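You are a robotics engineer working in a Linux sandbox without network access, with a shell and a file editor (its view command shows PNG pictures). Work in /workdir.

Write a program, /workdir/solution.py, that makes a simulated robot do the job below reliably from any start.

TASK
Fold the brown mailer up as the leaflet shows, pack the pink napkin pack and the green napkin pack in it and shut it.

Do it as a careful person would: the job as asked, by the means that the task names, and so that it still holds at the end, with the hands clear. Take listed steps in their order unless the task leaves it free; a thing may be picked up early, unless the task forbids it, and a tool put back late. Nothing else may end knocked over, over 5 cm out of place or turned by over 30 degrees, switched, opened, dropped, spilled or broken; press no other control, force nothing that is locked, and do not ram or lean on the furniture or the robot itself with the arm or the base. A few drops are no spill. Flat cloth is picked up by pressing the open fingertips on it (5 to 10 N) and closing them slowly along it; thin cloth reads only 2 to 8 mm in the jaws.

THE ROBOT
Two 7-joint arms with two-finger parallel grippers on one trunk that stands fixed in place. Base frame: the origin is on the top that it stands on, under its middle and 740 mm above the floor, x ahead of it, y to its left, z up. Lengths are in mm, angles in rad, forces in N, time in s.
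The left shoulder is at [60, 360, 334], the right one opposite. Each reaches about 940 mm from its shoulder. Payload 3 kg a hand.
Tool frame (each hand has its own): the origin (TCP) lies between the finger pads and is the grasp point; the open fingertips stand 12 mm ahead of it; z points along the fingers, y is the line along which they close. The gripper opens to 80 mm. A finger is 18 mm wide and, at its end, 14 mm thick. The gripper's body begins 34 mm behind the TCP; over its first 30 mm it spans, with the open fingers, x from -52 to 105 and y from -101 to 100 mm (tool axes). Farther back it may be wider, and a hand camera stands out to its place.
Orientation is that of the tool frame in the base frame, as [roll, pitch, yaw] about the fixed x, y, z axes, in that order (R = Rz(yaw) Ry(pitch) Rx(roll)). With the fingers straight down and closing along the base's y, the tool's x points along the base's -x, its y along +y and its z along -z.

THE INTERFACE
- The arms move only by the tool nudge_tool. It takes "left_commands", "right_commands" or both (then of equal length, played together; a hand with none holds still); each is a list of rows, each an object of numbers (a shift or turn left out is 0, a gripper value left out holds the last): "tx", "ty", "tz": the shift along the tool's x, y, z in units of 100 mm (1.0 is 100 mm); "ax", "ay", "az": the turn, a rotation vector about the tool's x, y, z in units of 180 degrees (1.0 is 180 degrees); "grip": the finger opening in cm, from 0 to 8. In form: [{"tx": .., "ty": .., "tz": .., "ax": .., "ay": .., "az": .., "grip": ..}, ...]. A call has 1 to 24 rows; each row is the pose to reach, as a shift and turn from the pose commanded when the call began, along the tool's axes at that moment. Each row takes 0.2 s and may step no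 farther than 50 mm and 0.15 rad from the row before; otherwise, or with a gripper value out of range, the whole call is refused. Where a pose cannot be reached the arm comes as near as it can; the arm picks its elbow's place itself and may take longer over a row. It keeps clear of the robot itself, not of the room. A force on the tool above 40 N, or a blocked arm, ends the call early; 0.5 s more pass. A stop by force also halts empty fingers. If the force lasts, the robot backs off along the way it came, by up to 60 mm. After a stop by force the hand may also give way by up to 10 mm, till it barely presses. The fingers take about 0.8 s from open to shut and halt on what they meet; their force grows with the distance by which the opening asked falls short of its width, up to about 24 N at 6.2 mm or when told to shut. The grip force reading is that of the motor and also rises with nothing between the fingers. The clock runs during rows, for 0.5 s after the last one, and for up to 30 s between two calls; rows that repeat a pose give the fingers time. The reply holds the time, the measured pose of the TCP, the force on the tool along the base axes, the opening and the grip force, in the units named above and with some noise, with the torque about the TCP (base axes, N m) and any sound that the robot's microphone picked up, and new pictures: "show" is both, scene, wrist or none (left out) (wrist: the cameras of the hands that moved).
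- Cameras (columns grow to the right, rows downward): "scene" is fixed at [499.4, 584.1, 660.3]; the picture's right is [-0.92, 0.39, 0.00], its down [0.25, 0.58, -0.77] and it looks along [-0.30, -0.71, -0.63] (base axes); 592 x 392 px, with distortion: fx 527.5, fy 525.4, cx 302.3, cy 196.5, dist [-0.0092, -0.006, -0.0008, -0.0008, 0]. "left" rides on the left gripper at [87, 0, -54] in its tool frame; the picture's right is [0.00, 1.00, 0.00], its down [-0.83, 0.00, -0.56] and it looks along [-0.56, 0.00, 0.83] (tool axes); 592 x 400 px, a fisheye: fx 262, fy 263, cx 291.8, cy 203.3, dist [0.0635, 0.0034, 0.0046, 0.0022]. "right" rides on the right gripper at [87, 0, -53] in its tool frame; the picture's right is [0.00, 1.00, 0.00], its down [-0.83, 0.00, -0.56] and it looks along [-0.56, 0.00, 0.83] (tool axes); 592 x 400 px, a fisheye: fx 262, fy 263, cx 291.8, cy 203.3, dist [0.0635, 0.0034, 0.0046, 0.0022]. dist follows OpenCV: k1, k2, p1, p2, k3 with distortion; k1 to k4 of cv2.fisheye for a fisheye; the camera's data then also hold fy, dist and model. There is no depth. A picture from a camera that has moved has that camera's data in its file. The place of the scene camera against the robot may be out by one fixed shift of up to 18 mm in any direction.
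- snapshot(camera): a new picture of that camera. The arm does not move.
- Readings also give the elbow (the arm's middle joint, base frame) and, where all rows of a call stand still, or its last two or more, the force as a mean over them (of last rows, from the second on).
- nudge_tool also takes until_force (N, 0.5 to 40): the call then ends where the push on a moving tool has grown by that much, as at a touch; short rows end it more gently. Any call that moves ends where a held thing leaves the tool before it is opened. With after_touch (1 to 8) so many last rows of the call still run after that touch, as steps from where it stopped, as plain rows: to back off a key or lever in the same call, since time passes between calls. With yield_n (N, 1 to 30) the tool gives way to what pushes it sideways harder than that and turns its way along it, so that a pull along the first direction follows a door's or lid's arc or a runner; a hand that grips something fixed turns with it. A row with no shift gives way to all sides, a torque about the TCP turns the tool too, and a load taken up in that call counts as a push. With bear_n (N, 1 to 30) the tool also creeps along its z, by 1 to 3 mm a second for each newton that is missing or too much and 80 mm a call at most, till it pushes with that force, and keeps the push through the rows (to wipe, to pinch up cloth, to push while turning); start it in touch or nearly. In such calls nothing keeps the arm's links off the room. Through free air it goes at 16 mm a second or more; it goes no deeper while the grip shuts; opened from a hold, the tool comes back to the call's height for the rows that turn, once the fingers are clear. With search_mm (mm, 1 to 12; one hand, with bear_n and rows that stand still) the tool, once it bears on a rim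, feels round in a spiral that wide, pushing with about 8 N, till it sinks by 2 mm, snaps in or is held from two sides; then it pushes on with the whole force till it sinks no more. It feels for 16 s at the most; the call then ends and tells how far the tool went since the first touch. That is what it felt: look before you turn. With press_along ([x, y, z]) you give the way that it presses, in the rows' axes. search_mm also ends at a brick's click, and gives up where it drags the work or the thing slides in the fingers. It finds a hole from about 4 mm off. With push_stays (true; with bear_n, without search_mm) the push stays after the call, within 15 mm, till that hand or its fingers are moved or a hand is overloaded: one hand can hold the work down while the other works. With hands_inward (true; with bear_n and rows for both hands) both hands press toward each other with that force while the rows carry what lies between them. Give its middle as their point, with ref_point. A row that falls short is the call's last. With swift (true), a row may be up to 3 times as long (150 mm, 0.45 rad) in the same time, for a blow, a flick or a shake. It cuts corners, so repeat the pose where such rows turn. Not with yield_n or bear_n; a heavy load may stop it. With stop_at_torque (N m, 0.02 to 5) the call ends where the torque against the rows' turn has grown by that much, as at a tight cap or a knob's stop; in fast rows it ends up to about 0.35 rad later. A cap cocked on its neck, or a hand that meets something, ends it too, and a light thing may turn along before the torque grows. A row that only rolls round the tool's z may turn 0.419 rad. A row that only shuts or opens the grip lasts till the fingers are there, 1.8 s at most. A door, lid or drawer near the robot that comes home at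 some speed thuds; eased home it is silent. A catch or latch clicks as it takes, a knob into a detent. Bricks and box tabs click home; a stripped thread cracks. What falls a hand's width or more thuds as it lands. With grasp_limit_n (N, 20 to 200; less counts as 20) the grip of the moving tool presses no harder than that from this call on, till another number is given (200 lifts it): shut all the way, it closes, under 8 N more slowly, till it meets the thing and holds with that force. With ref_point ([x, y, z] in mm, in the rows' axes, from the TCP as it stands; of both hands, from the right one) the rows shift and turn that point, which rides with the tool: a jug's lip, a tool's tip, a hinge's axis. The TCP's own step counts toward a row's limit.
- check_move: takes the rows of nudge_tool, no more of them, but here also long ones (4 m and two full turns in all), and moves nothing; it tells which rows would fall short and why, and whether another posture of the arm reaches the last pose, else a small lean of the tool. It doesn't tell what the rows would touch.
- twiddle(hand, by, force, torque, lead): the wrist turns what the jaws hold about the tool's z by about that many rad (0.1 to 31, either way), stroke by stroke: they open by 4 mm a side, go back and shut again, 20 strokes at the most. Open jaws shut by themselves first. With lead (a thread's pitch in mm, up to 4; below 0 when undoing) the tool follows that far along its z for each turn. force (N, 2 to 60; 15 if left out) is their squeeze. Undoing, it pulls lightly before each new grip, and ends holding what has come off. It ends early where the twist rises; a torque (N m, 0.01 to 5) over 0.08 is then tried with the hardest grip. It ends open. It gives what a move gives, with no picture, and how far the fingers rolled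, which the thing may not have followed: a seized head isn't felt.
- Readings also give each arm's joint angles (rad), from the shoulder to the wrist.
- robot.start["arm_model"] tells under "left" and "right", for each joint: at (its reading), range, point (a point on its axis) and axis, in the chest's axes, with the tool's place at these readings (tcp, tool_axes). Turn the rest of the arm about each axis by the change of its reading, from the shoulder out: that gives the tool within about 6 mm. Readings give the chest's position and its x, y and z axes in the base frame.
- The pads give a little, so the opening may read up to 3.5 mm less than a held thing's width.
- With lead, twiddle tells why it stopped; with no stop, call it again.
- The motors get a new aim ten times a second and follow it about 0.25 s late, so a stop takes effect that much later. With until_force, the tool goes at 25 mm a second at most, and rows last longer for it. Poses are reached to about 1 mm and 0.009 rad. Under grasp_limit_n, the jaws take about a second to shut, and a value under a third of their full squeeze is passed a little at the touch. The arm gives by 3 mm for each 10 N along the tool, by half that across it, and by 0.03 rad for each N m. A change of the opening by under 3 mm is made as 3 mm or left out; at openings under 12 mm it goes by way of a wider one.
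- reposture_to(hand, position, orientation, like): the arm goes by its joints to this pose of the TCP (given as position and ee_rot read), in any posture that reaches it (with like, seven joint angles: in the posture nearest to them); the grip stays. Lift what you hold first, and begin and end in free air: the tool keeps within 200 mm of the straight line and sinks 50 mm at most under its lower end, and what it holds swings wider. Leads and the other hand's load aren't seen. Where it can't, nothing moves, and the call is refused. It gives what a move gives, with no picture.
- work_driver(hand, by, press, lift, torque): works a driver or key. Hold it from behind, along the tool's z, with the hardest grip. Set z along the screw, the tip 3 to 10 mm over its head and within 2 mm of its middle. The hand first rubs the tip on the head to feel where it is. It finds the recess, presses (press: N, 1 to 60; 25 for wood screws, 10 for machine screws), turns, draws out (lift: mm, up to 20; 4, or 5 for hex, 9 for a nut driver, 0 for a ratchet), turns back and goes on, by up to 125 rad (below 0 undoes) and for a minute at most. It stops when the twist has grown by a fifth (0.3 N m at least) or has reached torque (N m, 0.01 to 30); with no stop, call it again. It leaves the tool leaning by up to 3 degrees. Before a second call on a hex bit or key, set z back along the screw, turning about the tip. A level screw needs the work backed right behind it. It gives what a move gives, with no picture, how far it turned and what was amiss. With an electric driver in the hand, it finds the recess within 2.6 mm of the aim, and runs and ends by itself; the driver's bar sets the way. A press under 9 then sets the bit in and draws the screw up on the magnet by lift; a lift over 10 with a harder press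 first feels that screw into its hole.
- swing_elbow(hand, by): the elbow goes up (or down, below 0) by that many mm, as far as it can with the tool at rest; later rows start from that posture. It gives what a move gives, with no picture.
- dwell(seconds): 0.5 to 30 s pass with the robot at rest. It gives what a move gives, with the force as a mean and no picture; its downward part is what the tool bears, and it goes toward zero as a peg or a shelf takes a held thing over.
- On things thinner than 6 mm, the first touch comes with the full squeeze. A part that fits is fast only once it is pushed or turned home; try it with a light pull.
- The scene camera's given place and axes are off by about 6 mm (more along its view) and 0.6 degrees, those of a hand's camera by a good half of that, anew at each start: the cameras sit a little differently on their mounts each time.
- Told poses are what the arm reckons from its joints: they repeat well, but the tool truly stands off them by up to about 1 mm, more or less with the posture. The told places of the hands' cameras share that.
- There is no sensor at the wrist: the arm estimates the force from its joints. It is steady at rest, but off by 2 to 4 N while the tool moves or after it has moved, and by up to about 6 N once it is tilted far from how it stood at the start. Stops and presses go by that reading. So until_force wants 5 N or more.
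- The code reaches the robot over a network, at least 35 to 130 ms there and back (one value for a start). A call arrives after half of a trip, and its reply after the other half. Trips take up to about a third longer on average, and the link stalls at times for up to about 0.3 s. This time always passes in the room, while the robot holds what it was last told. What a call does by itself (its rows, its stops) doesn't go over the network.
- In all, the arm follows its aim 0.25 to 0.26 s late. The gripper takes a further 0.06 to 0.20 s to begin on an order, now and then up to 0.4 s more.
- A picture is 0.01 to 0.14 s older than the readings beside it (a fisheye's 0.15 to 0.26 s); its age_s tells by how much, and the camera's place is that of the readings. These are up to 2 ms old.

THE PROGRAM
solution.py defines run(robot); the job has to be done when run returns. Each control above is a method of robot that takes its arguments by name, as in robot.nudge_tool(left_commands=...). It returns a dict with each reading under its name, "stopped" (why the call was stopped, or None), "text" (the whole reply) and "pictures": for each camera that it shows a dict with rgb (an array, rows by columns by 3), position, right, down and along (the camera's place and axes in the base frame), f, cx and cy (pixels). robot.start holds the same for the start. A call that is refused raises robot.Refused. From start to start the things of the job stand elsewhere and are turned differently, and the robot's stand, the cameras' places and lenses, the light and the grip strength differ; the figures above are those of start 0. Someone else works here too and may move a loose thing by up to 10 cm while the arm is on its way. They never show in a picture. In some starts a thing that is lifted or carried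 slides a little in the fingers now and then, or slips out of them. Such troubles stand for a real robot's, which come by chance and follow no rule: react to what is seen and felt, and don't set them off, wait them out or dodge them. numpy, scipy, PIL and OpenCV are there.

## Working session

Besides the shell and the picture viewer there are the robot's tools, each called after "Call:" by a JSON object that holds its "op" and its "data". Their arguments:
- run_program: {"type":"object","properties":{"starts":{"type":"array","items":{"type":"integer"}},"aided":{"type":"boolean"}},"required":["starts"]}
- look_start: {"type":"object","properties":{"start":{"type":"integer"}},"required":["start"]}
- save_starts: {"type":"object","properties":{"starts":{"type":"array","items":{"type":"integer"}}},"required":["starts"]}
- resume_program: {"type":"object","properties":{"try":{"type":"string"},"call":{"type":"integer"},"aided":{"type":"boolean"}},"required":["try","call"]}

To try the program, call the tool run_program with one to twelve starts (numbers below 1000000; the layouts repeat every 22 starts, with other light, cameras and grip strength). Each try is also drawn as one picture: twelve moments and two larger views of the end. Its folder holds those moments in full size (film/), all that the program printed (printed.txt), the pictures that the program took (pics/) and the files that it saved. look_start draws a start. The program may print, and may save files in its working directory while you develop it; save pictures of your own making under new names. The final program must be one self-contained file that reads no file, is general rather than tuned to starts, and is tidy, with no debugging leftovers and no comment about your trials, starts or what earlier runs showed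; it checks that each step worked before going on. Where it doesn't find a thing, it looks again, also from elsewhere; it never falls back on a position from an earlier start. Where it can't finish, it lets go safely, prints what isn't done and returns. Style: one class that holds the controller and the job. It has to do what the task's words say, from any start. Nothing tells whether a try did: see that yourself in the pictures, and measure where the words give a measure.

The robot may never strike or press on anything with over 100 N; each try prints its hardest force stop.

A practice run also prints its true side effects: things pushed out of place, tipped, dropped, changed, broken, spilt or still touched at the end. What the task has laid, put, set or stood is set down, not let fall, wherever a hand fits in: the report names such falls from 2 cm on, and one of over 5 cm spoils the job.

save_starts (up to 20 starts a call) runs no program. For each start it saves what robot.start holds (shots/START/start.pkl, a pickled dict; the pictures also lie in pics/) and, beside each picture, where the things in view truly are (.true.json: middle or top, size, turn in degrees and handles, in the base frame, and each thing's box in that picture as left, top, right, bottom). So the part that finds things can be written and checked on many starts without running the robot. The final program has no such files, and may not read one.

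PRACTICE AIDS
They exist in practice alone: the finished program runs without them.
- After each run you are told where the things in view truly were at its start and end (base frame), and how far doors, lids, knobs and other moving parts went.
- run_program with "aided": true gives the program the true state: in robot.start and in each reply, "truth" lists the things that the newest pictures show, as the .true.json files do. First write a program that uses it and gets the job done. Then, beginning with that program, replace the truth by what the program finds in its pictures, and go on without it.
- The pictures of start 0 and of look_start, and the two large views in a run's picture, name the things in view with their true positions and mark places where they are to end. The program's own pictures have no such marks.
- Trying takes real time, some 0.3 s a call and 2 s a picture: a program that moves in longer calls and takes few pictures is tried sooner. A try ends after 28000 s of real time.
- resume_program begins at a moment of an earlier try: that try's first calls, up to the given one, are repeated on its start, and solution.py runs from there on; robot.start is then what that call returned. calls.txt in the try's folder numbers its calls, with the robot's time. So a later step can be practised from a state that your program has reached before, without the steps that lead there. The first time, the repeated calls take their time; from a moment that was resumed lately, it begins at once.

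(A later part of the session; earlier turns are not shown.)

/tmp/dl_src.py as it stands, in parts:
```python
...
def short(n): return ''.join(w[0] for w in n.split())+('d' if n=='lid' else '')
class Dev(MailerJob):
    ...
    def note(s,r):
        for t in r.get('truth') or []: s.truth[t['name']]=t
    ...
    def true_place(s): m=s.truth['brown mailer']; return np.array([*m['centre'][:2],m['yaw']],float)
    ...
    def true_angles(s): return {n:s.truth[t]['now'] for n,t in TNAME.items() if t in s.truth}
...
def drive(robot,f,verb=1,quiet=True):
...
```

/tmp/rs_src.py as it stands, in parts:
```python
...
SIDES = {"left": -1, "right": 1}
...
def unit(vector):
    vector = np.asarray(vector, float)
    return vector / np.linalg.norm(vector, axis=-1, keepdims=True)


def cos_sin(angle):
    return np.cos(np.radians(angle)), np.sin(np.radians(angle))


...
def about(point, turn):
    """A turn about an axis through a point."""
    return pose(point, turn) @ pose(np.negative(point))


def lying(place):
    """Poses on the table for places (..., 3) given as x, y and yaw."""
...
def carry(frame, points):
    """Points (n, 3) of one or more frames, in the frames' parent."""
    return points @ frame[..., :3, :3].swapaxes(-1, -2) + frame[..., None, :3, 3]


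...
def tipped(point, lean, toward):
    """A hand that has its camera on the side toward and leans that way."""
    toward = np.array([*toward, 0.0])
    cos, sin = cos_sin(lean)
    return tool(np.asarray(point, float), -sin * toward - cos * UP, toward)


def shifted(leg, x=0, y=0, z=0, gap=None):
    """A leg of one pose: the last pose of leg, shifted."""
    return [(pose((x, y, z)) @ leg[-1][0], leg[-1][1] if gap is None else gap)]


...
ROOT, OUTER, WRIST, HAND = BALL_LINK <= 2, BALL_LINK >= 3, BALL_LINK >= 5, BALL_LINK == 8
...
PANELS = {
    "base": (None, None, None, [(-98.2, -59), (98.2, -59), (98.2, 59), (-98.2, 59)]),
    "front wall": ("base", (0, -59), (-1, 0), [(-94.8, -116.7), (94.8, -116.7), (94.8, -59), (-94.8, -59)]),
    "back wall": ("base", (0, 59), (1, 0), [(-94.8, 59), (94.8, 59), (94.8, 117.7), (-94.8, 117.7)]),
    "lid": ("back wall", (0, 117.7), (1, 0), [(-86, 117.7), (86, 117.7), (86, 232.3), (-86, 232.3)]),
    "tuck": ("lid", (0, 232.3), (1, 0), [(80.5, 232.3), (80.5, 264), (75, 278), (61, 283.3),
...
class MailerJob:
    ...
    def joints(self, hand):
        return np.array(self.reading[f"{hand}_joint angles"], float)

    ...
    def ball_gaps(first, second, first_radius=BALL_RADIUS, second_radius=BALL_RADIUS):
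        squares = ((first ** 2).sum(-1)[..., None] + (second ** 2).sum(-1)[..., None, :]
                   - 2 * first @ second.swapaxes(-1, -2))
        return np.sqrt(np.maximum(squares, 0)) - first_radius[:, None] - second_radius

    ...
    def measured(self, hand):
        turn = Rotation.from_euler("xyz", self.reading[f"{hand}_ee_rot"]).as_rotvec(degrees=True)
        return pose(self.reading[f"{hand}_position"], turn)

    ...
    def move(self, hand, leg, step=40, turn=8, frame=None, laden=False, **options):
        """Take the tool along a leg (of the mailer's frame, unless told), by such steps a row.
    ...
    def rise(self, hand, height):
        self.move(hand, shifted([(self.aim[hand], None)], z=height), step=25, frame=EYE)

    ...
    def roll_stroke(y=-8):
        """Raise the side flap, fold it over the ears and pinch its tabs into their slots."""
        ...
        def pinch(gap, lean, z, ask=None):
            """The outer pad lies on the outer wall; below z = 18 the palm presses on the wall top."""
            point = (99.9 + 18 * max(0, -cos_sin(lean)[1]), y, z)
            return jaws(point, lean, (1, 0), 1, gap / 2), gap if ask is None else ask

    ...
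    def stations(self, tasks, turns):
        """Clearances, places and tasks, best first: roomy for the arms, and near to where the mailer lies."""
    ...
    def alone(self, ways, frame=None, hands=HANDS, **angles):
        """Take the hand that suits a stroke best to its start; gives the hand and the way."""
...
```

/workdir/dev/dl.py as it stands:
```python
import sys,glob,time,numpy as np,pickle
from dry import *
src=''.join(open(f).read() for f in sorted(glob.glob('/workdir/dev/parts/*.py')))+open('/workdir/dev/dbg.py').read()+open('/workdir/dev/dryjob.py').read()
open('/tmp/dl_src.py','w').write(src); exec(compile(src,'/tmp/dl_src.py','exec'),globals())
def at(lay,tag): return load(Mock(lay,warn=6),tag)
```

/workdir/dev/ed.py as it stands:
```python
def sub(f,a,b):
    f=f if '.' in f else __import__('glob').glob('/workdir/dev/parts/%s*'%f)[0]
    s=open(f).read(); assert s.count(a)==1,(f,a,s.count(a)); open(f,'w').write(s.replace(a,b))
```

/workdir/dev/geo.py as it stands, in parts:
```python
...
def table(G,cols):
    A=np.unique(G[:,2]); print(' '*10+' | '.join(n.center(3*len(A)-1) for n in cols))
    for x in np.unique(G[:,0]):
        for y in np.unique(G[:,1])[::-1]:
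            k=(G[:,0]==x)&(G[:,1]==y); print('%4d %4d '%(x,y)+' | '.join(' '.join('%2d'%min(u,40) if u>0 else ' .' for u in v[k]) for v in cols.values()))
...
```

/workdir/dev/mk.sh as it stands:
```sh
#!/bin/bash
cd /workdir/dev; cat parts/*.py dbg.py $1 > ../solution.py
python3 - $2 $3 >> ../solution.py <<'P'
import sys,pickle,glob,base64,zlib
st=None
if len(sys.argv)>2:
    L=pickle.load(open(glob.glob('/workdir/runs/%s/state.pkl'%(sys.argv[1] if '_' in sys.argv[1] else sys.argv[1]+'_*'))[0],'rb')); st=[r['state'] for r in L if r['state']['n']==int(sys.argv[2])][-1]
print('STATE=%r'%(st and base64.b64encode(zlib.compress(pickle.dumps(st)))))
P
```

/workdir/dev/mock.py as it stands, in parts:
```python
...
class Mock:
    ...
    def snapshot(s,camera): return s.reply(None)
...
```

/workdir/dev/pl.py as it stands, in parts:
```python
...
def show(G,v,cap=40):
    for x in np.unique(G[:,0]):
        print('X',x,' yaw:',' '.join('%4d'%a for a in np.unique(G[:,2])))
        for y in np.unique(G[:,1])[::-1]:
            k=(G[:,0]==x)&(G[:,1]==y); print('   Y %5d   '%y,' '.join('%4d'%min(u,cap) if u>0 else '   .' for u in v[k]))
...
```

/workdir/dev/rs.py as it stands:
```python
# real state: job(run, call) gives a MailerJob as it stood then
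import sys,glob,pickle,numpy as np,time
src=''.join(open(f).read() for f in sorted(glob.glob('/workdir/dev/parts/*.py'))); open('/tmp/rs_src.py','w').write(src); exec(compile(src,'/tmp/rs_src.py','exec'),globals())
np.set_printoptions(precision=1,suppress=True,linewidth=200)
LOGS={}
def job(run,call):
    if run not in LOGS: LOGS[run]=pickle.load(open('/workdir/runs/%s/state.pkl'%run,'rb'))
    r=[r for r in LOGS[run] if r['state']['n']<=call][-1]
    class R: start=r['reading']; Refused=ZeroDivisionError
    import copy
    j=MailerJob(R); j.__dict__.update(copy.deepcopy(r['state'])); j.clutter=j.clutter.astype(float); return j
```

```bash
cd /workdir/runs; for s in 44 45 48 49 51 55 59 61; do echo "#### $s"; grep -A9 "^drag" 048_start$s/log.txt | grep -vE "glance|^--" | head -24 | cut -c1-150 | grep -E "drag|down|find|Setback|TEXT"; done
```

```text
#### 44
drag [ 73.4 263.8]
59 drag M+1-0+0  |r F1,-1,1 w59.6
60 down M+1-0+0  |r F0,1,8 w59.6 e2
61 drag M-43+62+0  |r F1,-1,-1 w59.6
Setback (raising the front wall): the right hand was stopped in row 6 (right hand): the force on the tool passed its limit at 40 N (the readings are f
66 find[0.001] [ 263.4 -116.5  128.9] err [ 1.4 -0.7  0.1]  
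drag [ 71.6 256.5]
71 drag M+1-1+0  |r F0,-1,-0 w59.6
72 down M+1-1+0  |r F-0,1,7 w59.6 e2
74 drag M+7-15+2  |r F1,0,4 w59.6 e2
78 find[0.001] [294.1 -23.7 130.8] err [ 2.7 -0.9  0.2]  
drag [ 55.9 163.7]
83 drag M+3-1+0  |r F2,-1,1 w59.6
84 down M+3-1+0  |r F1,1,7 w59.6 e2
86 drag M+21-39+4  |r F-0,2,5 w59.6 e2
90 find[0.001] [337.5  94.2 134.5] err [ 2.3 -1.6  0.5]  
drag [27.5 65.8]
94 drag M+2-2+1  |r F1,-2,1 w59.6
95 down M+2-2+1  |r F1,-1,5 w59.5 e2
97 drag M+25-56+3  |r F0,2,4 w59.6
#### 45
drag [86.2 -9.3]
98 drag M+1+0+0  |r F1,0,0 w59.9
99 down M+1+0+0  |r F-1,0,8 w60.2 e2
101 drag M+15-34+2 tilt1  |r F1,4,3 w59.9
105 find[0.001] [350.4   2.5  73.5] err [ 1.6 -0.2  0.5]  
#### 48
drag [ 98.6 -34.7]
87 drag M+1-0+1  |l F1,1,-0 w60.1
88 down M+1-0+1  |l F2,2,6 w59.8 e2
89 drag M+7+33+1  |l F0,1,2 w60.1
Setback (raising the front wall): the left hand was stopped in row 19 (left hand): the force on the tool passed its limit at 40 N (the readings are fr
94 find[0.001] [328.5  16.7  85. ] err [0.3 0.5 1. ]  
drag [ 51.5 -16.7]
98 drag M+0+1+1  |l F1,0,1 w60.1
99 down M+0+1+1  |l F2,2,8 w60.1 e3
101 drag M-4-13-0  |l F1,1,4 w60.1
106 find[0.001] [389.9  -5.   84.2] err [1.  0.  0.8]  
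#### 49
drag [100.2  -9.3]
82 drag M+1-0+1  |l F-0,-1,0 w60.0
83 down M+1-0+1  |l F1,-2,7 w60.1 e2
85 drag M-23-49-0 tilt3  |l F-0,3,6 w60.0
89 find[0.001] [357.6 -10.5 103.7] err [1.6 0.3 0.3]  
#### 51
drag [ 58.3 -43.7]
80 drag M+1+0+1  |l F-0,0,0 w59.8
81 down M+1+0+1  |l F1,3,7 w59.8 e2
83 drag M-3-42+0  |l F-1,3,4 w59.8 e2
87 find[0.001] [334.6 -23.8  58.3] err [ 1.4 -0.7  0.7]  
#### 55
drag [28.5 59.9]
83 drag M-1+0+0  |r F-0,0,-0 w60.0
84 down M-1+0+0  |r F-2,3,10 w60.0 e3
85 drag M-40+47+0  |r F-0,-0,-1 w60.0
Setback (raising the front wall): the right hand was stopped in row 3 (right hand): the force on the tool passed its limit at 40 N (the readings are f
drag [26.7 58. ]
95 drag M-0+2+0  |r F0,-1,0 w60.0
96 down M-0+2+0  |r F-1,1,10 w60.0 e3
97 drag M-17+18+1  |r F-1,-0,1 w60.0
Setback (raising the front wall): the right hand was stopped in row 17 (right hand): the force on the tool passed its limit at 40 N (the readings are 
102 find[0.001] [294.  -44.7 114.7] err [-1.1  0.5  0.3]  
#### 59
drag [116.8  73.1]
62 drag M-1-1-0  |r F-0,1,3 w60.0
63 down M-1-1-0  |r F-1,2,9 w59.9 e2
64 drag M-43+69-0  |r F1,1,3 w60.0
Setback (raising the front wall): the right hand was stopped in row 4 (right hand): the force on the tool passed its limit at 40 N (the readings are f
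69 find[0.001] [206.  -91.6  91.2] err [-1.4  0.  -0.2]  
drag [114.   71.6]
74 drag M-1+0-0  |r F2,0,0 w60.0
75 down M-1+0-0  |r F-0,3,10 w60.0 e2
76 drag M-42+68-0  |r F0,0,1 w60.0
Setback (raising the front wall): the right hand was stopped in row 5 (right hand): the force on the tool passed its limit at 40 N (the readings are f
81 find[0.001] [210.6 -88.6  91.5] err [-1.3  0.7 -0.5]  
drag [109.4  68.6]
86 drag M-1+1-0  |r F-1,0,1 w60.0
87 down M-1+1-0  |r F-1,1,10 w60.0 e2
88 drag M-36+59+1  |r F1,-0,1 w59.9
Setback (raising the front wall): the right hand was stopped in row 11 (right hand): the force on the tool passed its limit at 40 N (the readings are 
93 find[0.001] [224.6 -80.2  92. ] err [-0.7  0.6  0. ]  
#### 61
drag [45.3  0.6]
82 drag M+1+0-1  |l F1,0,3 w60.1
83 down M+1+0-1  |l F1,2,8 w59.9 e2
84 drag M+15-29+2  |l F-1,2,9 w60.1 e2
88 find[0.0] [396.   -2.   60.7] err [0.  0.  0.3]  
```

```bash
cd /workdir/dev; cat dryall.sh drysum.sh; cat dry.py | head -80; cat dryjob.py; sed -n '/== raising the front/,/^6[4-5] /p' ../runs/048_start59/log.txt | cut -c1-150
```

```text
#!/bin/bash
# dryall.sh "layouts" [opts]
L=$1; shift
for l in $L; do echo $l; done | xargs -P 2 -I{} sh -c "OMP_NUM_THREADS=1 OPENBLAS_NUM_THREADS=1 timeout 1500 python3 -u /workdir/dev/dry.py {} $* > /tmp/d{}.txt 2>&1"
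#!/bin/bash
for l in $1; do echo "#$l hauls $(grep -c ^haul /tmp/d$l.txt) drags $(grep -c ^drag /tmp/d$l.txt) picks $(grep -c ^pick /tmp/d$l.txt) gaps $(grep ^prepared /tmp/d$l.txt | awk '{printf "%s ",$NF}') $(grep '== end' /tmp/d$l.txt | cut -c8-)"; grep -h "Setback\|NOT DONE\|Error\|!!" /tmp/d$l.txt | cut -c1-130 | awk '!s[$0]++' | head -${2:-4}; done
"""kinematics-only run: python3 dry.py START [verb]"""
import sys,time,numpy as np,mujoco,pickle
from mock import *
from mock import Mock as M0
class Mock(M0):
    def advance(s,A,B,T=.2,until=None,f0=None):
        for h in B:
            F=fk(h,s.q[h])[8]; s.d.joint(h).qpos=[*F[:3,3]/1000,*quat(F[:3,:3])]; s.aim(h,F[:3,3],F[:3,:3])
            for k in (1,-1): s.d.joint(f'{h}_f{k}').qpos=s.grip[h]/2000
        s.d.time+=T; mujoco.mj_kinematics(s.m,s.d)
    def idle(s,T): s.d.time+=T
    def clear(s):
        s.d.ncon=0; super().clear()
        s.log={k:v for k,v in s.log.items() if not(k.split('|')[-1] in PAN and (s.mute or v>0))}
    mute=False
    def force(s,h): return np.zeros(3)
    def put(s,place,angles):
        d=s.d; d.joint('base').qpos=[place[0]/1000,place[1]/1000,.0015,*quat(Rot.from_euler('z',place[2],degrees=True).as_matrix())]
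        for n,a in angles.items():
            if n!='base': d.qpos[s.adr[s.names.index(n.replace('tuck','tuck flap').replace('wing','lid wing'))]]=np.radians(a)
    def dump(s,*a): pass
if __name__=='__main__':
    t=time.time(); st=int(sys.argv[1]); r=Mock(st,warn=6); ns={}
    import glob
    src=''.join(open(f).read() for f in sorted(glob.glob('/workdir/dev/parts/*.py')))+open('/workdir/dev/dbg.py').read()+open('/workdir/dev/dryjob.py').read()
    open('/tmp/dry_src%d.py'%st,'w').write(src)
    exec(compile(src,'/tmp/dry_src%d.py'%st,'exec'),ns); ns['dry'](r,sys.argv[2:]); print('real %.0f'%(time.time()-t))

class Dry(Blind):
    def rep(s,*a): pass
    def opening(s,h):
        g=s.robot.grip[h]; return (52 if s.carried and s.loaded==h else 3) if g==0 else g
    def pick(s,hand,*a): s.loaded=hand; return super().pick(hand,*a)
    def call(s,control,**a):
        if s.place is not None: s.robot.put(s.place,s.angles)
        s.robot.mute=sys._getframe(3).f_code.co_name in('haul','fold','shut_lid')
        r=super().call(control,**a); r['heard']='click click'; return r
    def match_mailer(s,shots): return 0,s.place+np.random.randn(3)*(1,1,.4),dict(s.angles)
    def match_pack(s,shots,colour):
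        if colour in s.packed: return np.array([*carry(lying(s.place),np.array([[*s.packed[colour],0]]))[0,:2],0])
        p=s.packs[colour].copy()
        if np.array_equal(p,s.place): p[:2]=carry(lying(s.place),np.array([[-30 if s.packed else 30,5,0.]]))[0,:2]
        return p
    def survey(s):
        super().survey(); 
        for c in COLOURS:
            s.packs[c][2]+=s.yaw
    def mark(s,tag=None):
        if tag: print('== %s: call %d t%.0f cpu%.0f'%(tag,s.n,s.reading['time_s'],time.process_time()))
        if tag and tag!='end': pickle.dump((dict(s.robot.q),dict(s.robot.cmd),dict(s.robot.grip),{k:v for k,v in s.__dict__.items() if k not in('robot','reading','log','until')}),open('/tmp/dry%d_%s.pkl'%(s.robot.lay,''.join(w[0] for w in tag.split())),'wb'))
    def move(s,hand,leg,*a,**k): return MailerJob.move(s,hand,leg,*a,**k)
def load(robot,tag):
    j=Dry(robot); robot.q,robot.cmd,robot.grip,d=pickle.load(open('/tmp/dry%d_%s.pkl'%(robot.lay,tag),'rb')); j.__dict__.update(d)
    robot.advance(None,robot.cmd); [robot.links(h) for h in HANDS]; j.reading.update(robot.reply(None)); return j
def dry(robot,args):
    np.random.seed(0); opt=dict(a.split('=') for a in args)
    j=load(robot,opt['from']) if 'from' in opt else Dry(robot); j.yaw=float(opt.get('yaw',0))
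    if 'to' in opt:
        u=j.until
        def until(done,what,*a,**k):
            if opt['to'] in what: j.mark(what); raise Setback('(stop)')
            u(done,what,*a,**k)
        j.until=until
    try: j.run()
    except Setback as e: print('NOT DONE',e)
    j.mark('end')
== raising the front wall: call 57 t88 cpu7
drag [116.8  73.1]
  61 glance [-1.7 -0.7  0. ] 0.002 0.002 true [ 0.8 -0.9 -0. ]
62 drag M-1-1-0  |r F-0,1,3 w60.0
63 down M-1-1-0  |r F-1,2,9 w59.9 e2
64 drag M-43+69-0  |r F1,1,3 w60.0
```

```bash
cd /workdir/dev; python3 - <<'E'
from ed import sub
sub('5','def roll_stroke(y=-8):','def roll_stroke(y=-2):')
sub('5','''        squeeze = [pinch(gap, lean, 24) for gap, lean in ((30, -8), (23, -8), (18, 0), (14, 5), (12, 8), (12, 0))]
        lock = ([pinch(12, 0, 15.5)] + [pinch(9.5, 0, 15.5, 0)] * 6 + [pinch(9.5, 0, 9, 0)] + [pinch(12, 0, 9)] * 6
                + [pinch(16, 0, 9)] * 4)
        loose = [pinch(16, 0, 22)] + shifted(squeeze, gap=44)
''','''        squeeze = [pinch(gap, lean, 24) for gap, lean in ((30, -8), (23, -8), (18, 0))]
        flatten = [pinch(18, 0, 11)] * 10 + [pinch(18, 0, 16.5)]
        seat = [pinch(9.5, 0, 16.5, 7)] * 7 + [pinch(9.5, 0, 10, 7)] * 24
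        lock = flatten + seat + [pinch(12, 0, 10)] * 6 + [pinch(16, 0, 10)] * 8
        loose = [pinch(16, 0, 22), (pinch(16, 0, 24)[0], 44)]
''')
sub('2','''        return (self.ball_gaps(first, second) + 60 * np.outer(HAND, HAND)).min((-1, -2))''','''        return (self.ball_gaps(first, second) + 76 * np.outer(HAND, HAND) - 8 * HAND - 8 * HAND[:, None]).min((-1, -2))''')
E
nohup ./dryall.sh "19 20" > /dev/null 2>&1 &
cat > x9.py <<'E'
def trial(j,hand,start,way,lean,pen,step,gap,cam,**o):
    M=lying(j.true_place()); p0=j.true_place()
    down=[(tipped((*start,4),lean*cam,cam*unit(way)),gap)]
    j.move(hand,shifted(down,z=20),step=25,frame=M); j.move(hand,shifted(down,z=8)+down,step=3,frame=M)
    eased=(j.measured(hand)-j.aim[hand])[2,3]-pen; f=j.reading[hand+'_contact_force']; a=j.measured(hand)[:2,3]; why=''
    try: j.move(hand,shifted(down,z=eased)+shifted(down,*way,z=eased),step=step,frame=M,**o)
    except Setback as e: why=str(e)[15:40]
    b=j.measured(hand)[:2,3]; j.rise(hand,20); j.note(j.robot.snapshot(camera='scene'))
    d=j.true_place()-p0
    print('lean',lean,'pen',pen,'step',step,'gap',gap,o,'e%.1f'%(eased+pen),'finger %.0f blank %.0f turn %.1f'%(np.linalg.norm(b-a),np.linalg.norm(d[:2]),d[2]),why)
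def go(j):
    hand='right'; M=lying(j.place); T=np.linalg.inv(M)@j.aim[hand]; tip=(T[:3,3]+12*T[:3,2])[:2]; u=unit(-T[:2,2]); cam=np.sign(T[:2,0]@u); print(tip,u,cam,j.joints(hand))
    w=M[:2,:2].T@unit([116.8,73.1]); u=w; cam=np.sign(T[:2,0]@u)
    def back():
        p=j.true_place(); d=lying(p)[:2,:2].T@(j.place-p)[:2]
    for lean,pen,step,gap,o in ((20,1.5,5,60,{}),(20,.7,5,60,{}),(20,1.5,2.5,60,{}),(20,1.5,15,60,{}),(35,1.5,5,60,{}),(0,1.5,5,60,{}),(20,1.5,5,60,dict(bear_n=5)),(-20,1.5,5,60,{})):
        trial(j,hand,tip,u*45,lean,pen,step,gap,cam,**o)
        trial(j,hand,tip+u*30,-u*45,lean,pen,step,gap,-cam,**o)
def run(robot): drive(robot,go,verb=0,quiet=False)
E
./mk.sh x9.py 048_start59 62
```

```text
(no output)
```

Call:
{"op": "resume_program", "data": {"try": "048_start59", "call": 62, "aided": true}}

```text
start 59: the program ran to its end; ended at 142 s after 29 calls; force stops 3, the hardest at 40 N; side effects: none; picture: runs/054_start59/film.png
truly, at the start (base frame, mm): brown mailer middle [204.0, -94.0, 2.0], turned 91.0 degrees; pink napkin pack middle [328.0, -456.0, 8.0], turned 131.0 degrees; brown mailer inside top [200.0, -94.0, 3.0], turned 91.0 degrees; green napkin pack middle [139.0, 217.0, 8.0], turned 58.0 degrees; brown mailer front wall middle [292.0, -93.0, 2.0], turned to 0.0 degrees (shut 90.0, open 0.0); brown mailer right front ear middle [289.0, 28.0, 2.0], turned to -0.0 degrees (shut 90.0, open 0.0); brown mailer left front ear middle [293.0, -214.0, 2.0], turned to -0.0 degrees (shut 90.0, open 0.0)
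truly, at the end (base frame, mm): brown mailer middle [157.0, -134.0, 2.0], turned 88.0 degrees; pink napkin pack middle [328.0, -456.0, 8.0], turned 131.0 degrees; brown mailer inside top [153.0, -134.0, 3.0], turned 88.0 degrees; green napkin pack middle [281.0, -579.0, 8.0], turned -120.0 degrees; brown mailer back wall middle [69.0, -131.0, 2.0], turned to 0.0 degrees (shut 90.0, open 0.0); brown mailer left outer wall middle [153.0, -262.0, 2.0], turned to 0.0 degrees (shut 90.0, open 0.0); brown mailer left back ear middle [66.0, -252.0, 2.0], turned to 0.0 degrees (shut 90.0, open 0.0); brown mailer front wall middle [246.0, -138.0, 2.0], turned to 0.1 degrees (shut 90.0, open 0.0); brown mailer lid middle [-18.0, -128.0, 2.0], turned to -0.0 degrees (shut 90.0, open 0.0); brown mailer left wall top middle [152.0, -295.0, 2.0], turned to -0.0 degrees (shut 90.0, open 0.0); brown mailer right back ear middle [75.0, -10.0, 2.0], turned to 0.1 degrees (shut 90.0, open 0.0); brown mailer right outer wall middle [162.0, -6.0, 2.0], turned to 0.0 degrees (shut 90.0, open 0.0); brown mailer left front ear middle [240.0, -258.0, 2.0], turned to 0.0 degrees (shut 90.0, open 0.0); brown mailer left inner wall middle [151.0, -327.0, 2.0], turned to -0.0 degrees (shut 90.0, open 0.0); brown mailer right wall top middle [163.0, 26.0, 2.0], turned to 0.0 degrees (shut 90.0, open 0.0); brown mailer right front ear middle [249.0, -16.0, 2.0], turned to 0.0 degrees (shut 90.0, open 0.0)
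truly, parts that move: brown mailer front wall turns from 90 (shut) to 0 (open) degrees: 0 at the start, 0 to 0.1 on the way, 0.1 at the end; brown mailer right front ear turns from 90 (shut) to 0 (open) degrees: -0 at the start, -0 to -0 on the way, 0 at the end; brown mailer left front ear turns from 90 (shut) to 0 (open) degrees: -0 at the start, -0 to -0 on the way, 0 at the end; brown mailer right inner wall turns from 90 (shut) to 0 (open) degrees: 0 at the start, 0 to 0 on the way, -0 at the end; brown mailer right wall top turns from 90 (shut) to 0 (open) degrees: 0 at the start, 0 to 0 on the way, 0 at the end; brown mailer right outer wall turns from 90 (shut) to 0 (open) degrees: -0 at the start, -0 to -0 on the way, 0 at the end; brown mailer right back ear turns from 90 (shut) to 0 (open) degrees: 0 at the start, 0 to 0.1 on the way, 0.1 at the end; brown mailer left outer wall turns from 90 (shut) to 0 (open) degrees: -0 at the start, -0 to -0 on the way, 0 at the end
state at 62 [1, 1]
[-21.6  36. ] [ 0.5 -0.9] -1.0 [1.  0.2 0.1 2.9 0.4 0.4 0.1]
lean 20 pen 1.5 step 5 gap 60 {} e2.1 finger 18 blank 4 turn 0.0 was stopped in row 6 (rig
lean 20 pen 1.5 step 5 gap 60 {} e2.0 finger 44 blank 31 turn -1.0 
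lean 20 pen 0.7 step 5 gap 60 {} e2.0 finger 27 blank 3 turn 0.0 was stopped in row 8 (rig
lean 20 pen 0.7 step 5 gap 60 {} e2.2 finger 45 blank 16 turn -1.0 
lean 20 pen 1.5 step 2.5 gap 60 {} e2.0 finger 6 blank 2 turn 0.0 was stopped in row 6 (rig
   TEXT 86 right hand out of reach, approached as far as the arm can: row 1 (row 1: the arm would meet the robot's body; short by 6.0 mm and 0.0 rad)
NOT DONE the right hand fell short of its aim
== end: call 86 t142 cpu1
```

```bash
cd /workdir/dev; cat > t16.py <<'E'
from rs import *
A=0;c=np.zeros(2);P=[];C=[]
for n,(*_,o) in PANELS.items():
    m=cv2.moments(np.float32(o)); a=m['m00']; A+=a; c+=(m['m10'],m['m01']); P.append((a,m['m20']+m['m02'],np.array(o)))
c/=A; print(c,A,'rho area',np.sqrt(sum(p[1] for p in P)/A-c@c),'rho corners',np.sqrt(sum(a*((o-c)**2).sum(1).mean() for a,_,o in P)/A),'mean r',sum(a*np.linalg.norm(o-c,axis=1).mean() for a,_,o in P)/A)
E
python3 t16.py; tail -5 /tmp/d19.txt /tmp/d20.txt
cat > x9.py <<'E'
EDGES={'end':(222.5,0,180,50),'rear':(192,53.8,-92.6,12),'front':(192,-53.8,92.6,12),'bear':(148,82,180,0),'fear':(148,-82,180,0),'fw':(45,-116.7,90,50),'tuck':(0,283.3,-90,70),'wr':(114,213.6,-110.4,0),'wo':(134.5,187,180,0)}
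def trial(j,name,side,slant,length,lean,z=1.,rho=150):
    j.place=p0=j.true_place(); x,y,b,gap=EDGES[name]
    if side<0: x,b=-x,180-b
    n=np.array(cos_sin(b)); f=np.array(cos_sin(b+slant)); c=np.array([0,57.]); r=np.array([x,y])-c
    w=(r[0]*f[1]-r[1]*f[0])/rho**2+1e-9; centre=c+np.array([-f[1],f[0]])/w; ang=np.degrees(length/np.linalg.norm(centre-(x,y)))*np.sign(w)
    frames=[about((*centre,0),(0,0,ang*k)) for k in np.linspace(0,1,5)]
    cs,sn=cos_sin(lean); ways=[]
    for cam in (1,-1):
        T=tipped((*(np.array([x,y])-9*cs*n),z+9*abs(sn)),lean*cam,cam*n); d=[(T,gap)]; e=[(F@T,gap) for F in frames]; back=-12*n
        ways.append([shifted(d,*back,80),shifted(d,*back,10),shifted(d,*back),e,shifted(e,*back/3)+shifted(e,*back/3,80)])
    try: hand,(a,b_,d,e,u)=j.alone(ways)
    except Setback as s: print(name,side,s); return
    j.move(hand,a+b_,step=25); j.move(hand,d,step=4); F0=j.reading[hand+'_contact_force']; z0=(j.measured(hand)-j.aim[hand])[2,3]
    j.move(hand,e,step=10); F=j.reading[hand+'_contact_force']; j.move(hand,u,step=20); j.note(j.robot.snapshot(camera='scene'))
    got=np.linalg.inv(lying(p0))@lying(j.true_place()); show=lambda T:np.append(carry(T,np.array([[0,57,0.]]))[0,:2]-c,np.degrees(np.arctan2(T[1,0],T[0,0])))
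    print(name,side,'slant',slant,'lean',lean,'z',z,hand,'want',show(frames[-1]),'got',show(got),'dz%.1f'%z0,np.round(F0),np.round(F),j.true_place(),{short(k):v for k,v in j.true_angles().items() if abs(v)>1}); j.place=j.true_place()
def go(j):
    j.rise('right',90)
    trial(j,'rear',-1,0,80,20)
    trial(j,'rear',1,0,100,20)
    trial(j,'rear',-1,20,100,0)
    trial(j,'rear',1,20,100,0)
    trial(j,'fw',1,0,100,20)
    trial(j,'end',-1,15,100,20,z=1.8)
    trial(j,'fear',1,0,100,20,z=0.2)
    trial(j,'front',1,-20,100,-20)
def run(robot): drive(robot,go,verb=0,quiet=False)
E
./mk.sh x9.py 048_start59 62
```

```text
[-0. 58.] 118080.55768341059 rho area 144.30760180381452 rho corners 161.66046068236363 mean r 155.2902345368196
tail: option used in invalid context -- 5
```

Call:
{"op": "resume_program", "data": {"try": "048_start59", "call": 62, "aided": true}}

```text
start 59: the program ran to its end; ended at 170 s after 40 calls; force stops 0; side effects: none; picture: runs/055_start59/film.png
truly, at the start (base frame, mm): brown mailer middle [204.0, -94.0, 2.0], turned 91.0 degrees; pink napkin pack middle [328.0, -456.0, 8.0], turned 131.0 degrees; brown mailer inside top [200.0, -94.0, 3.0], turned 91.0 degrees; green napkin pack middle [139.0, 217.0, 8.0], turned 58.0 degrees; brown mailer front wall middle [292.0, -93.0, 2.0], turned to 0.0 degrees (shut 90.0, open 0.0); brown mailer right front ear middle [289.0, 28.0, 2.0], turned to -0.0 degrees (shut 90.0, open 0.0); brown mailer left front ear middle [293.0, -214.0, 2.0], turned to -0.0 degrees (shut 90.0, open 0.0)
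truly, at the end (base frame, mm): brown mailer middle [147.0, -138.0, 2.0], turned 54.0 degrees; pink napkin pack middle [328.0, -456.0, 8.0], turned 131.0 degrees; brown mailer inside top [144.0, -136.0, 3.0], turned 54.0 degrees; green napkin pack middle [281.0, -579.0, 8.0], turned -120.0 degrees; brown mailer right inner wall middle [261.0, 18.0, 2.0], turned to 0.1 degrees (shut 90.0, open 0.0); brown mailer right wall top middle [242.0, -8.0, 2.0], turned to -0.1 degrees (shut 90.0, open 0.0); brown mailer right outer wall middle [222.0, -35.0, 2.0], turned to 0.0 degrees (shut 90.0, open 0.0); brown mailer right front ear middle [289.0, -92.0, 2.0], turned to 0.0 degrees (shut 90.0, open 0.0); brown mailer right back ear middle [148.0, 11.0, 2.0], turned to 0.0 degrees (shut 90.0, open 0.0); brown mailer right lid wing middle [68.0, 54.0, 2.0], turned to 0.0 degrees (shut 90.0, open 0.0); brown mailer front wall middle [218.0, -190.0, 2.0], turned to 0.1 degrees (shut 90.0, open 0.0); brown mailer back wall middle [75.0, -86.0, 2.0], turned to -0.0 degrees (shut 90.0, open 0.0); brown mailer lid middle [5.0, -35.0, 2.0], turned to 0.0 degrees (shut 90.0, open 0.0); brown mailer left outer wall middle [71.0, -242.0, 2.0], turned to -0.0 degrees (shut 90.0, open 0.0); brown mailer left front ear middle [146.0, -288.0, 2.0], turned to 0.0 degrees (shut 90.0, open 0.0); brown mailer tuck flap middle [-62.0, 14.0, 2.0], turned to -0.0 degrees (shut 90.0, open 0.0)
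truly, parts that move: brown mailer front wall turns from 90 (shut) to 0 (open) degrees: 0 at the start, -0.2 to 0.1 on the way, 0.1 at the end; brown mailer right front ear turns from 90 (shut) to 0 (open) degrees: -0 at the start, -0 to 0.1 on the way, 0 at the end; brown mailer left front ear turns from 90 (shut) to 0 (open) degrees: -0 at the start, -0 to -0 on the way, 0 at the end; brown mailer back wall turns from 90 (shut) to 0 (open) degrees: -0 at the start, -0 to 0.1 on the way, -0 at the end; brown mailer left outer wall turns from 90 (shut) to 0 (open) degrees: -0 at the start, -0 to -0 on the way, -0 at the end; brown mailer left back ear turns from 90 (shut) to 0 (open) degrees: 0 at the start, 0 to 0 on the way, 0 at the end; brown mailer lid turns from 90 (shut) to 0 (open) degrees: -0 at the start, -0 to -0 on the way, 0 at the end; brown mailer left wall top turns from 90 (shut) to 0 (open) degrees: 0 at the start, 0 to 0 on the way, 0 at the end
state at 62 [1, 1]
rear -1 no arm reaches the place
rear 1 slant 0 lean 20 z 1.0 right want [ -7.8 -36.9 -18.5] got [-10.  -36.6 -19. ] dz0.3 [-2. -0.  2.] [-2.  0.  0.] [ 238. -122.   72.] {}
rear -1 no arm reaches the place
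rear 1 slant 20 lean 0 z 1.0 right want [  5.6 -39.  -18.4] got [ -5.4 -35.5 -18. ] dz0.0 [0. 1. 1.] [-1.  1.  0.] [ 262. -154.   54.] {}
fw 1 slant 0 lean 20 z 1.0 right want [-7.6 87.  10. ] got [-13.2  87.   10. ] dz0.7 [-2.  1.  2.] [ 1. -1.  1.] [ 189. -105.   64.] {}
end -1 no arm reaches the place
   posture left off 0.18 False
fear 1 slant 0 lean 20 z 0.2 left want [-47.6   7.1 -17.1] got [-52.2   9.2 -16. ] dz0.1 [-2.  1. -0.] [-0.  0. -1.] [ 149. -161.   48.] {}
front 1 slant -20 lean -20 z 1.0 left want [ 4.8 31.6 17.7] got [ 9.8 16.6  6. ] dz0.0 [ 0.  0. -1.] [3. 1. 6.] [ 147. -138.   54.] {}
== end: call 97 t169 cpu2
```

```bash
for l in 19 20; do echo "## $l"; tail -n 30 /tmp/d$l.txt | cut -c1-160; done; ps aux | grep dry.py | head -3
```

```text
## 19
== laying the pink pack aside: call 18 t38 cpu2
== laying the green pack aside: call 18 t38 cpu2
== raising the front wall: call 18 t38 cpu2
Setback (raising the front wall): there is no place where the arms can do the next step.
Setback (raising the front wall): there is no place where the arms can do the next step.
Setback (raising the front wall): there is no place where the arms can do the next step.
Setback (raising the front wall): there is no place where the arms can do the next step.
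NOT DONE raising the front wall did not work
== end: call 25 t51 cpu10
real 11
## 20
== laying the green pack aside: call 19 t39 cpu2
== laying the pink pack aside: call 19 t39 cpu2
== raising the front wall: call 19 t39 cpu2
Setback (raising the front wall): there is no place where the arms can do the next step.
Setback (raising the front wall): there is no place where the arms can do the next step.
Setback (raising the front wall): there is no place where the arms can do the next step.
Setback (raising the front wall): there is no place where the arms can do the next step.
NOT DONE raising the front wall did not work
== end: call 22 t48 cpu10
real 11
agent    11990  0.0  0.0   4320  2644 ?        S    02:44   0:00 grep dry.py
```

View /workdir/runs/040_start19/film.png

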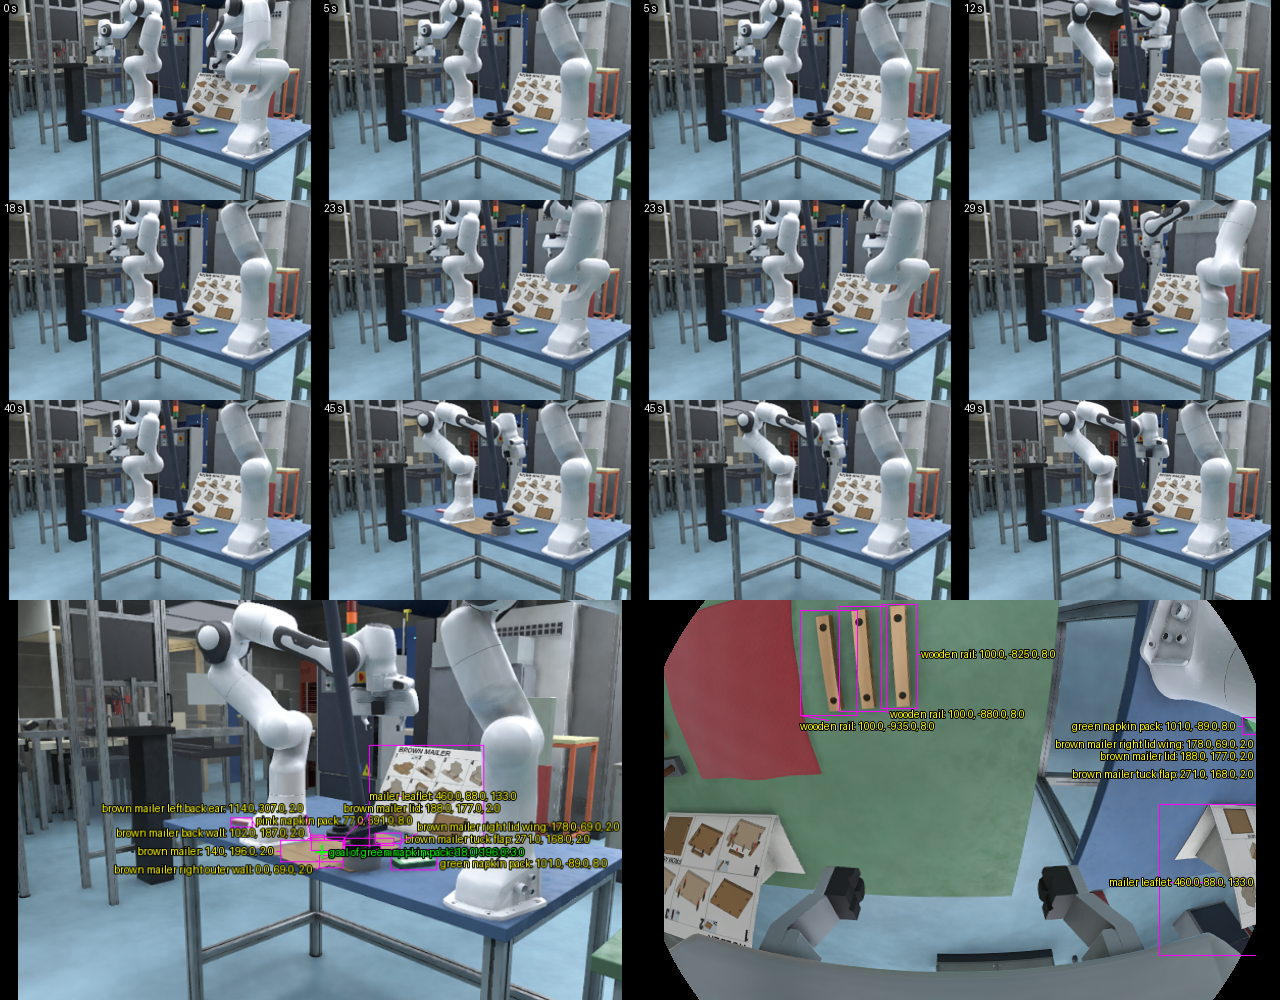

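```bash
cd /workdir/dev; cat > t17.py <<'E'
from dl import *
import itertools
class Stop(Exception): pass
for lay in map(int,sys.argv[1].split()):
    j=at(lay,'rtfw'); print('##',lay,j.table.tolist(),j.packs)
    def prep(tasks):
        t=time.process_time()
        for gap,place,task in itertools.islice(j.stations(tasks,range(-180,180,15)),4): print('   %.0f'%gap,place,task.hand,task.side)
        print('   cpu %.0f'%(time.process_time()-t)); raise Stop
    j.prepare=prep
    for name,A in (('raise_front',{}),('raise_back',{'front wall':80}),('fold_ear',{'back wall':80,'lid':5}),('fold_side',{f'{s} {e} ear':88 for s in SIDES for e in('front','back')})):
        j.angles.update(A); print(name)
        try: getattr(j,name)()
        except Stop: pass
E
timeout 550 python3 t17.py "19 20" 2>&1 | tail -50
```

```text
## 19 [[1.0, 0.0, 646.0], [-1.0, 0.0, 92.0], [0.0, 1.0, 843.0], [0.0, -1.0, 443.0]] {'pink': array([ 77., 591., 104.]), 'green': array([101., -89., 155.])}
raise_front
   22 [ 425. -380.  -66.] right right
   22 [ 470. -380.  -66.] right right
   22 [ 515. -380.  -66.] right right
   22 [ 395. -420.  -66.] right right
   cpu 6
raise_back
   cpu 74
fold_ear
   7 [275. -40. -96.] left left
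   1 [230. 100. -66.] left right
   3 [ 140.   60. -276.] right left
   8 [ 335. -200.  -51.] left left
   cpu 35
fold_side
   22 [ 365. -300.  -66.] right right
   22 [ 425. -320.  -51.] right right
   14 [ 80. 120.  -6.] left left
   14 [ 80. 120.  -6.] right left
   cpu 10
## 20 [[1.0, 0.0, 640.0], [-1.0, 0.0, 98.0], [0.0, 1.0, 440.0], [0.0, -1.0, 846.0]] {'pink': array([  8., 134., -28.]), 'green': array([ 181., -534.,   34.])}
raise_front
   22 [ 395.  380. -123.] left left
   17 [ 440.  380. -123.] left left
   22 [ 380.  360. -198.] left right
   14 [ 560.  260. -228.] left left
   cpu 8
raise_back
   11 [335. 340. -48.] left left
   15 [410. 260. -63.] left left
   15 [410. 300. -63.] left left
   10 [335. 380. -48.] left left
   cpu 69
fold_ear
   16 [290. -40. -93.] left left
   22 [ 350.    0. -138.] left left
   22 [ 335.  -20. -153.] left left
   22 [ 350.   40. -123.] left left
   cpu 5
fold_side
   22 [ 545.  100. -138.] left left
   22 [ 500.  120. -153.] left left
   22 [ 545.  140. -138.] left left
   22 [ 500.  160. -153.] left left
   cpu 3
```

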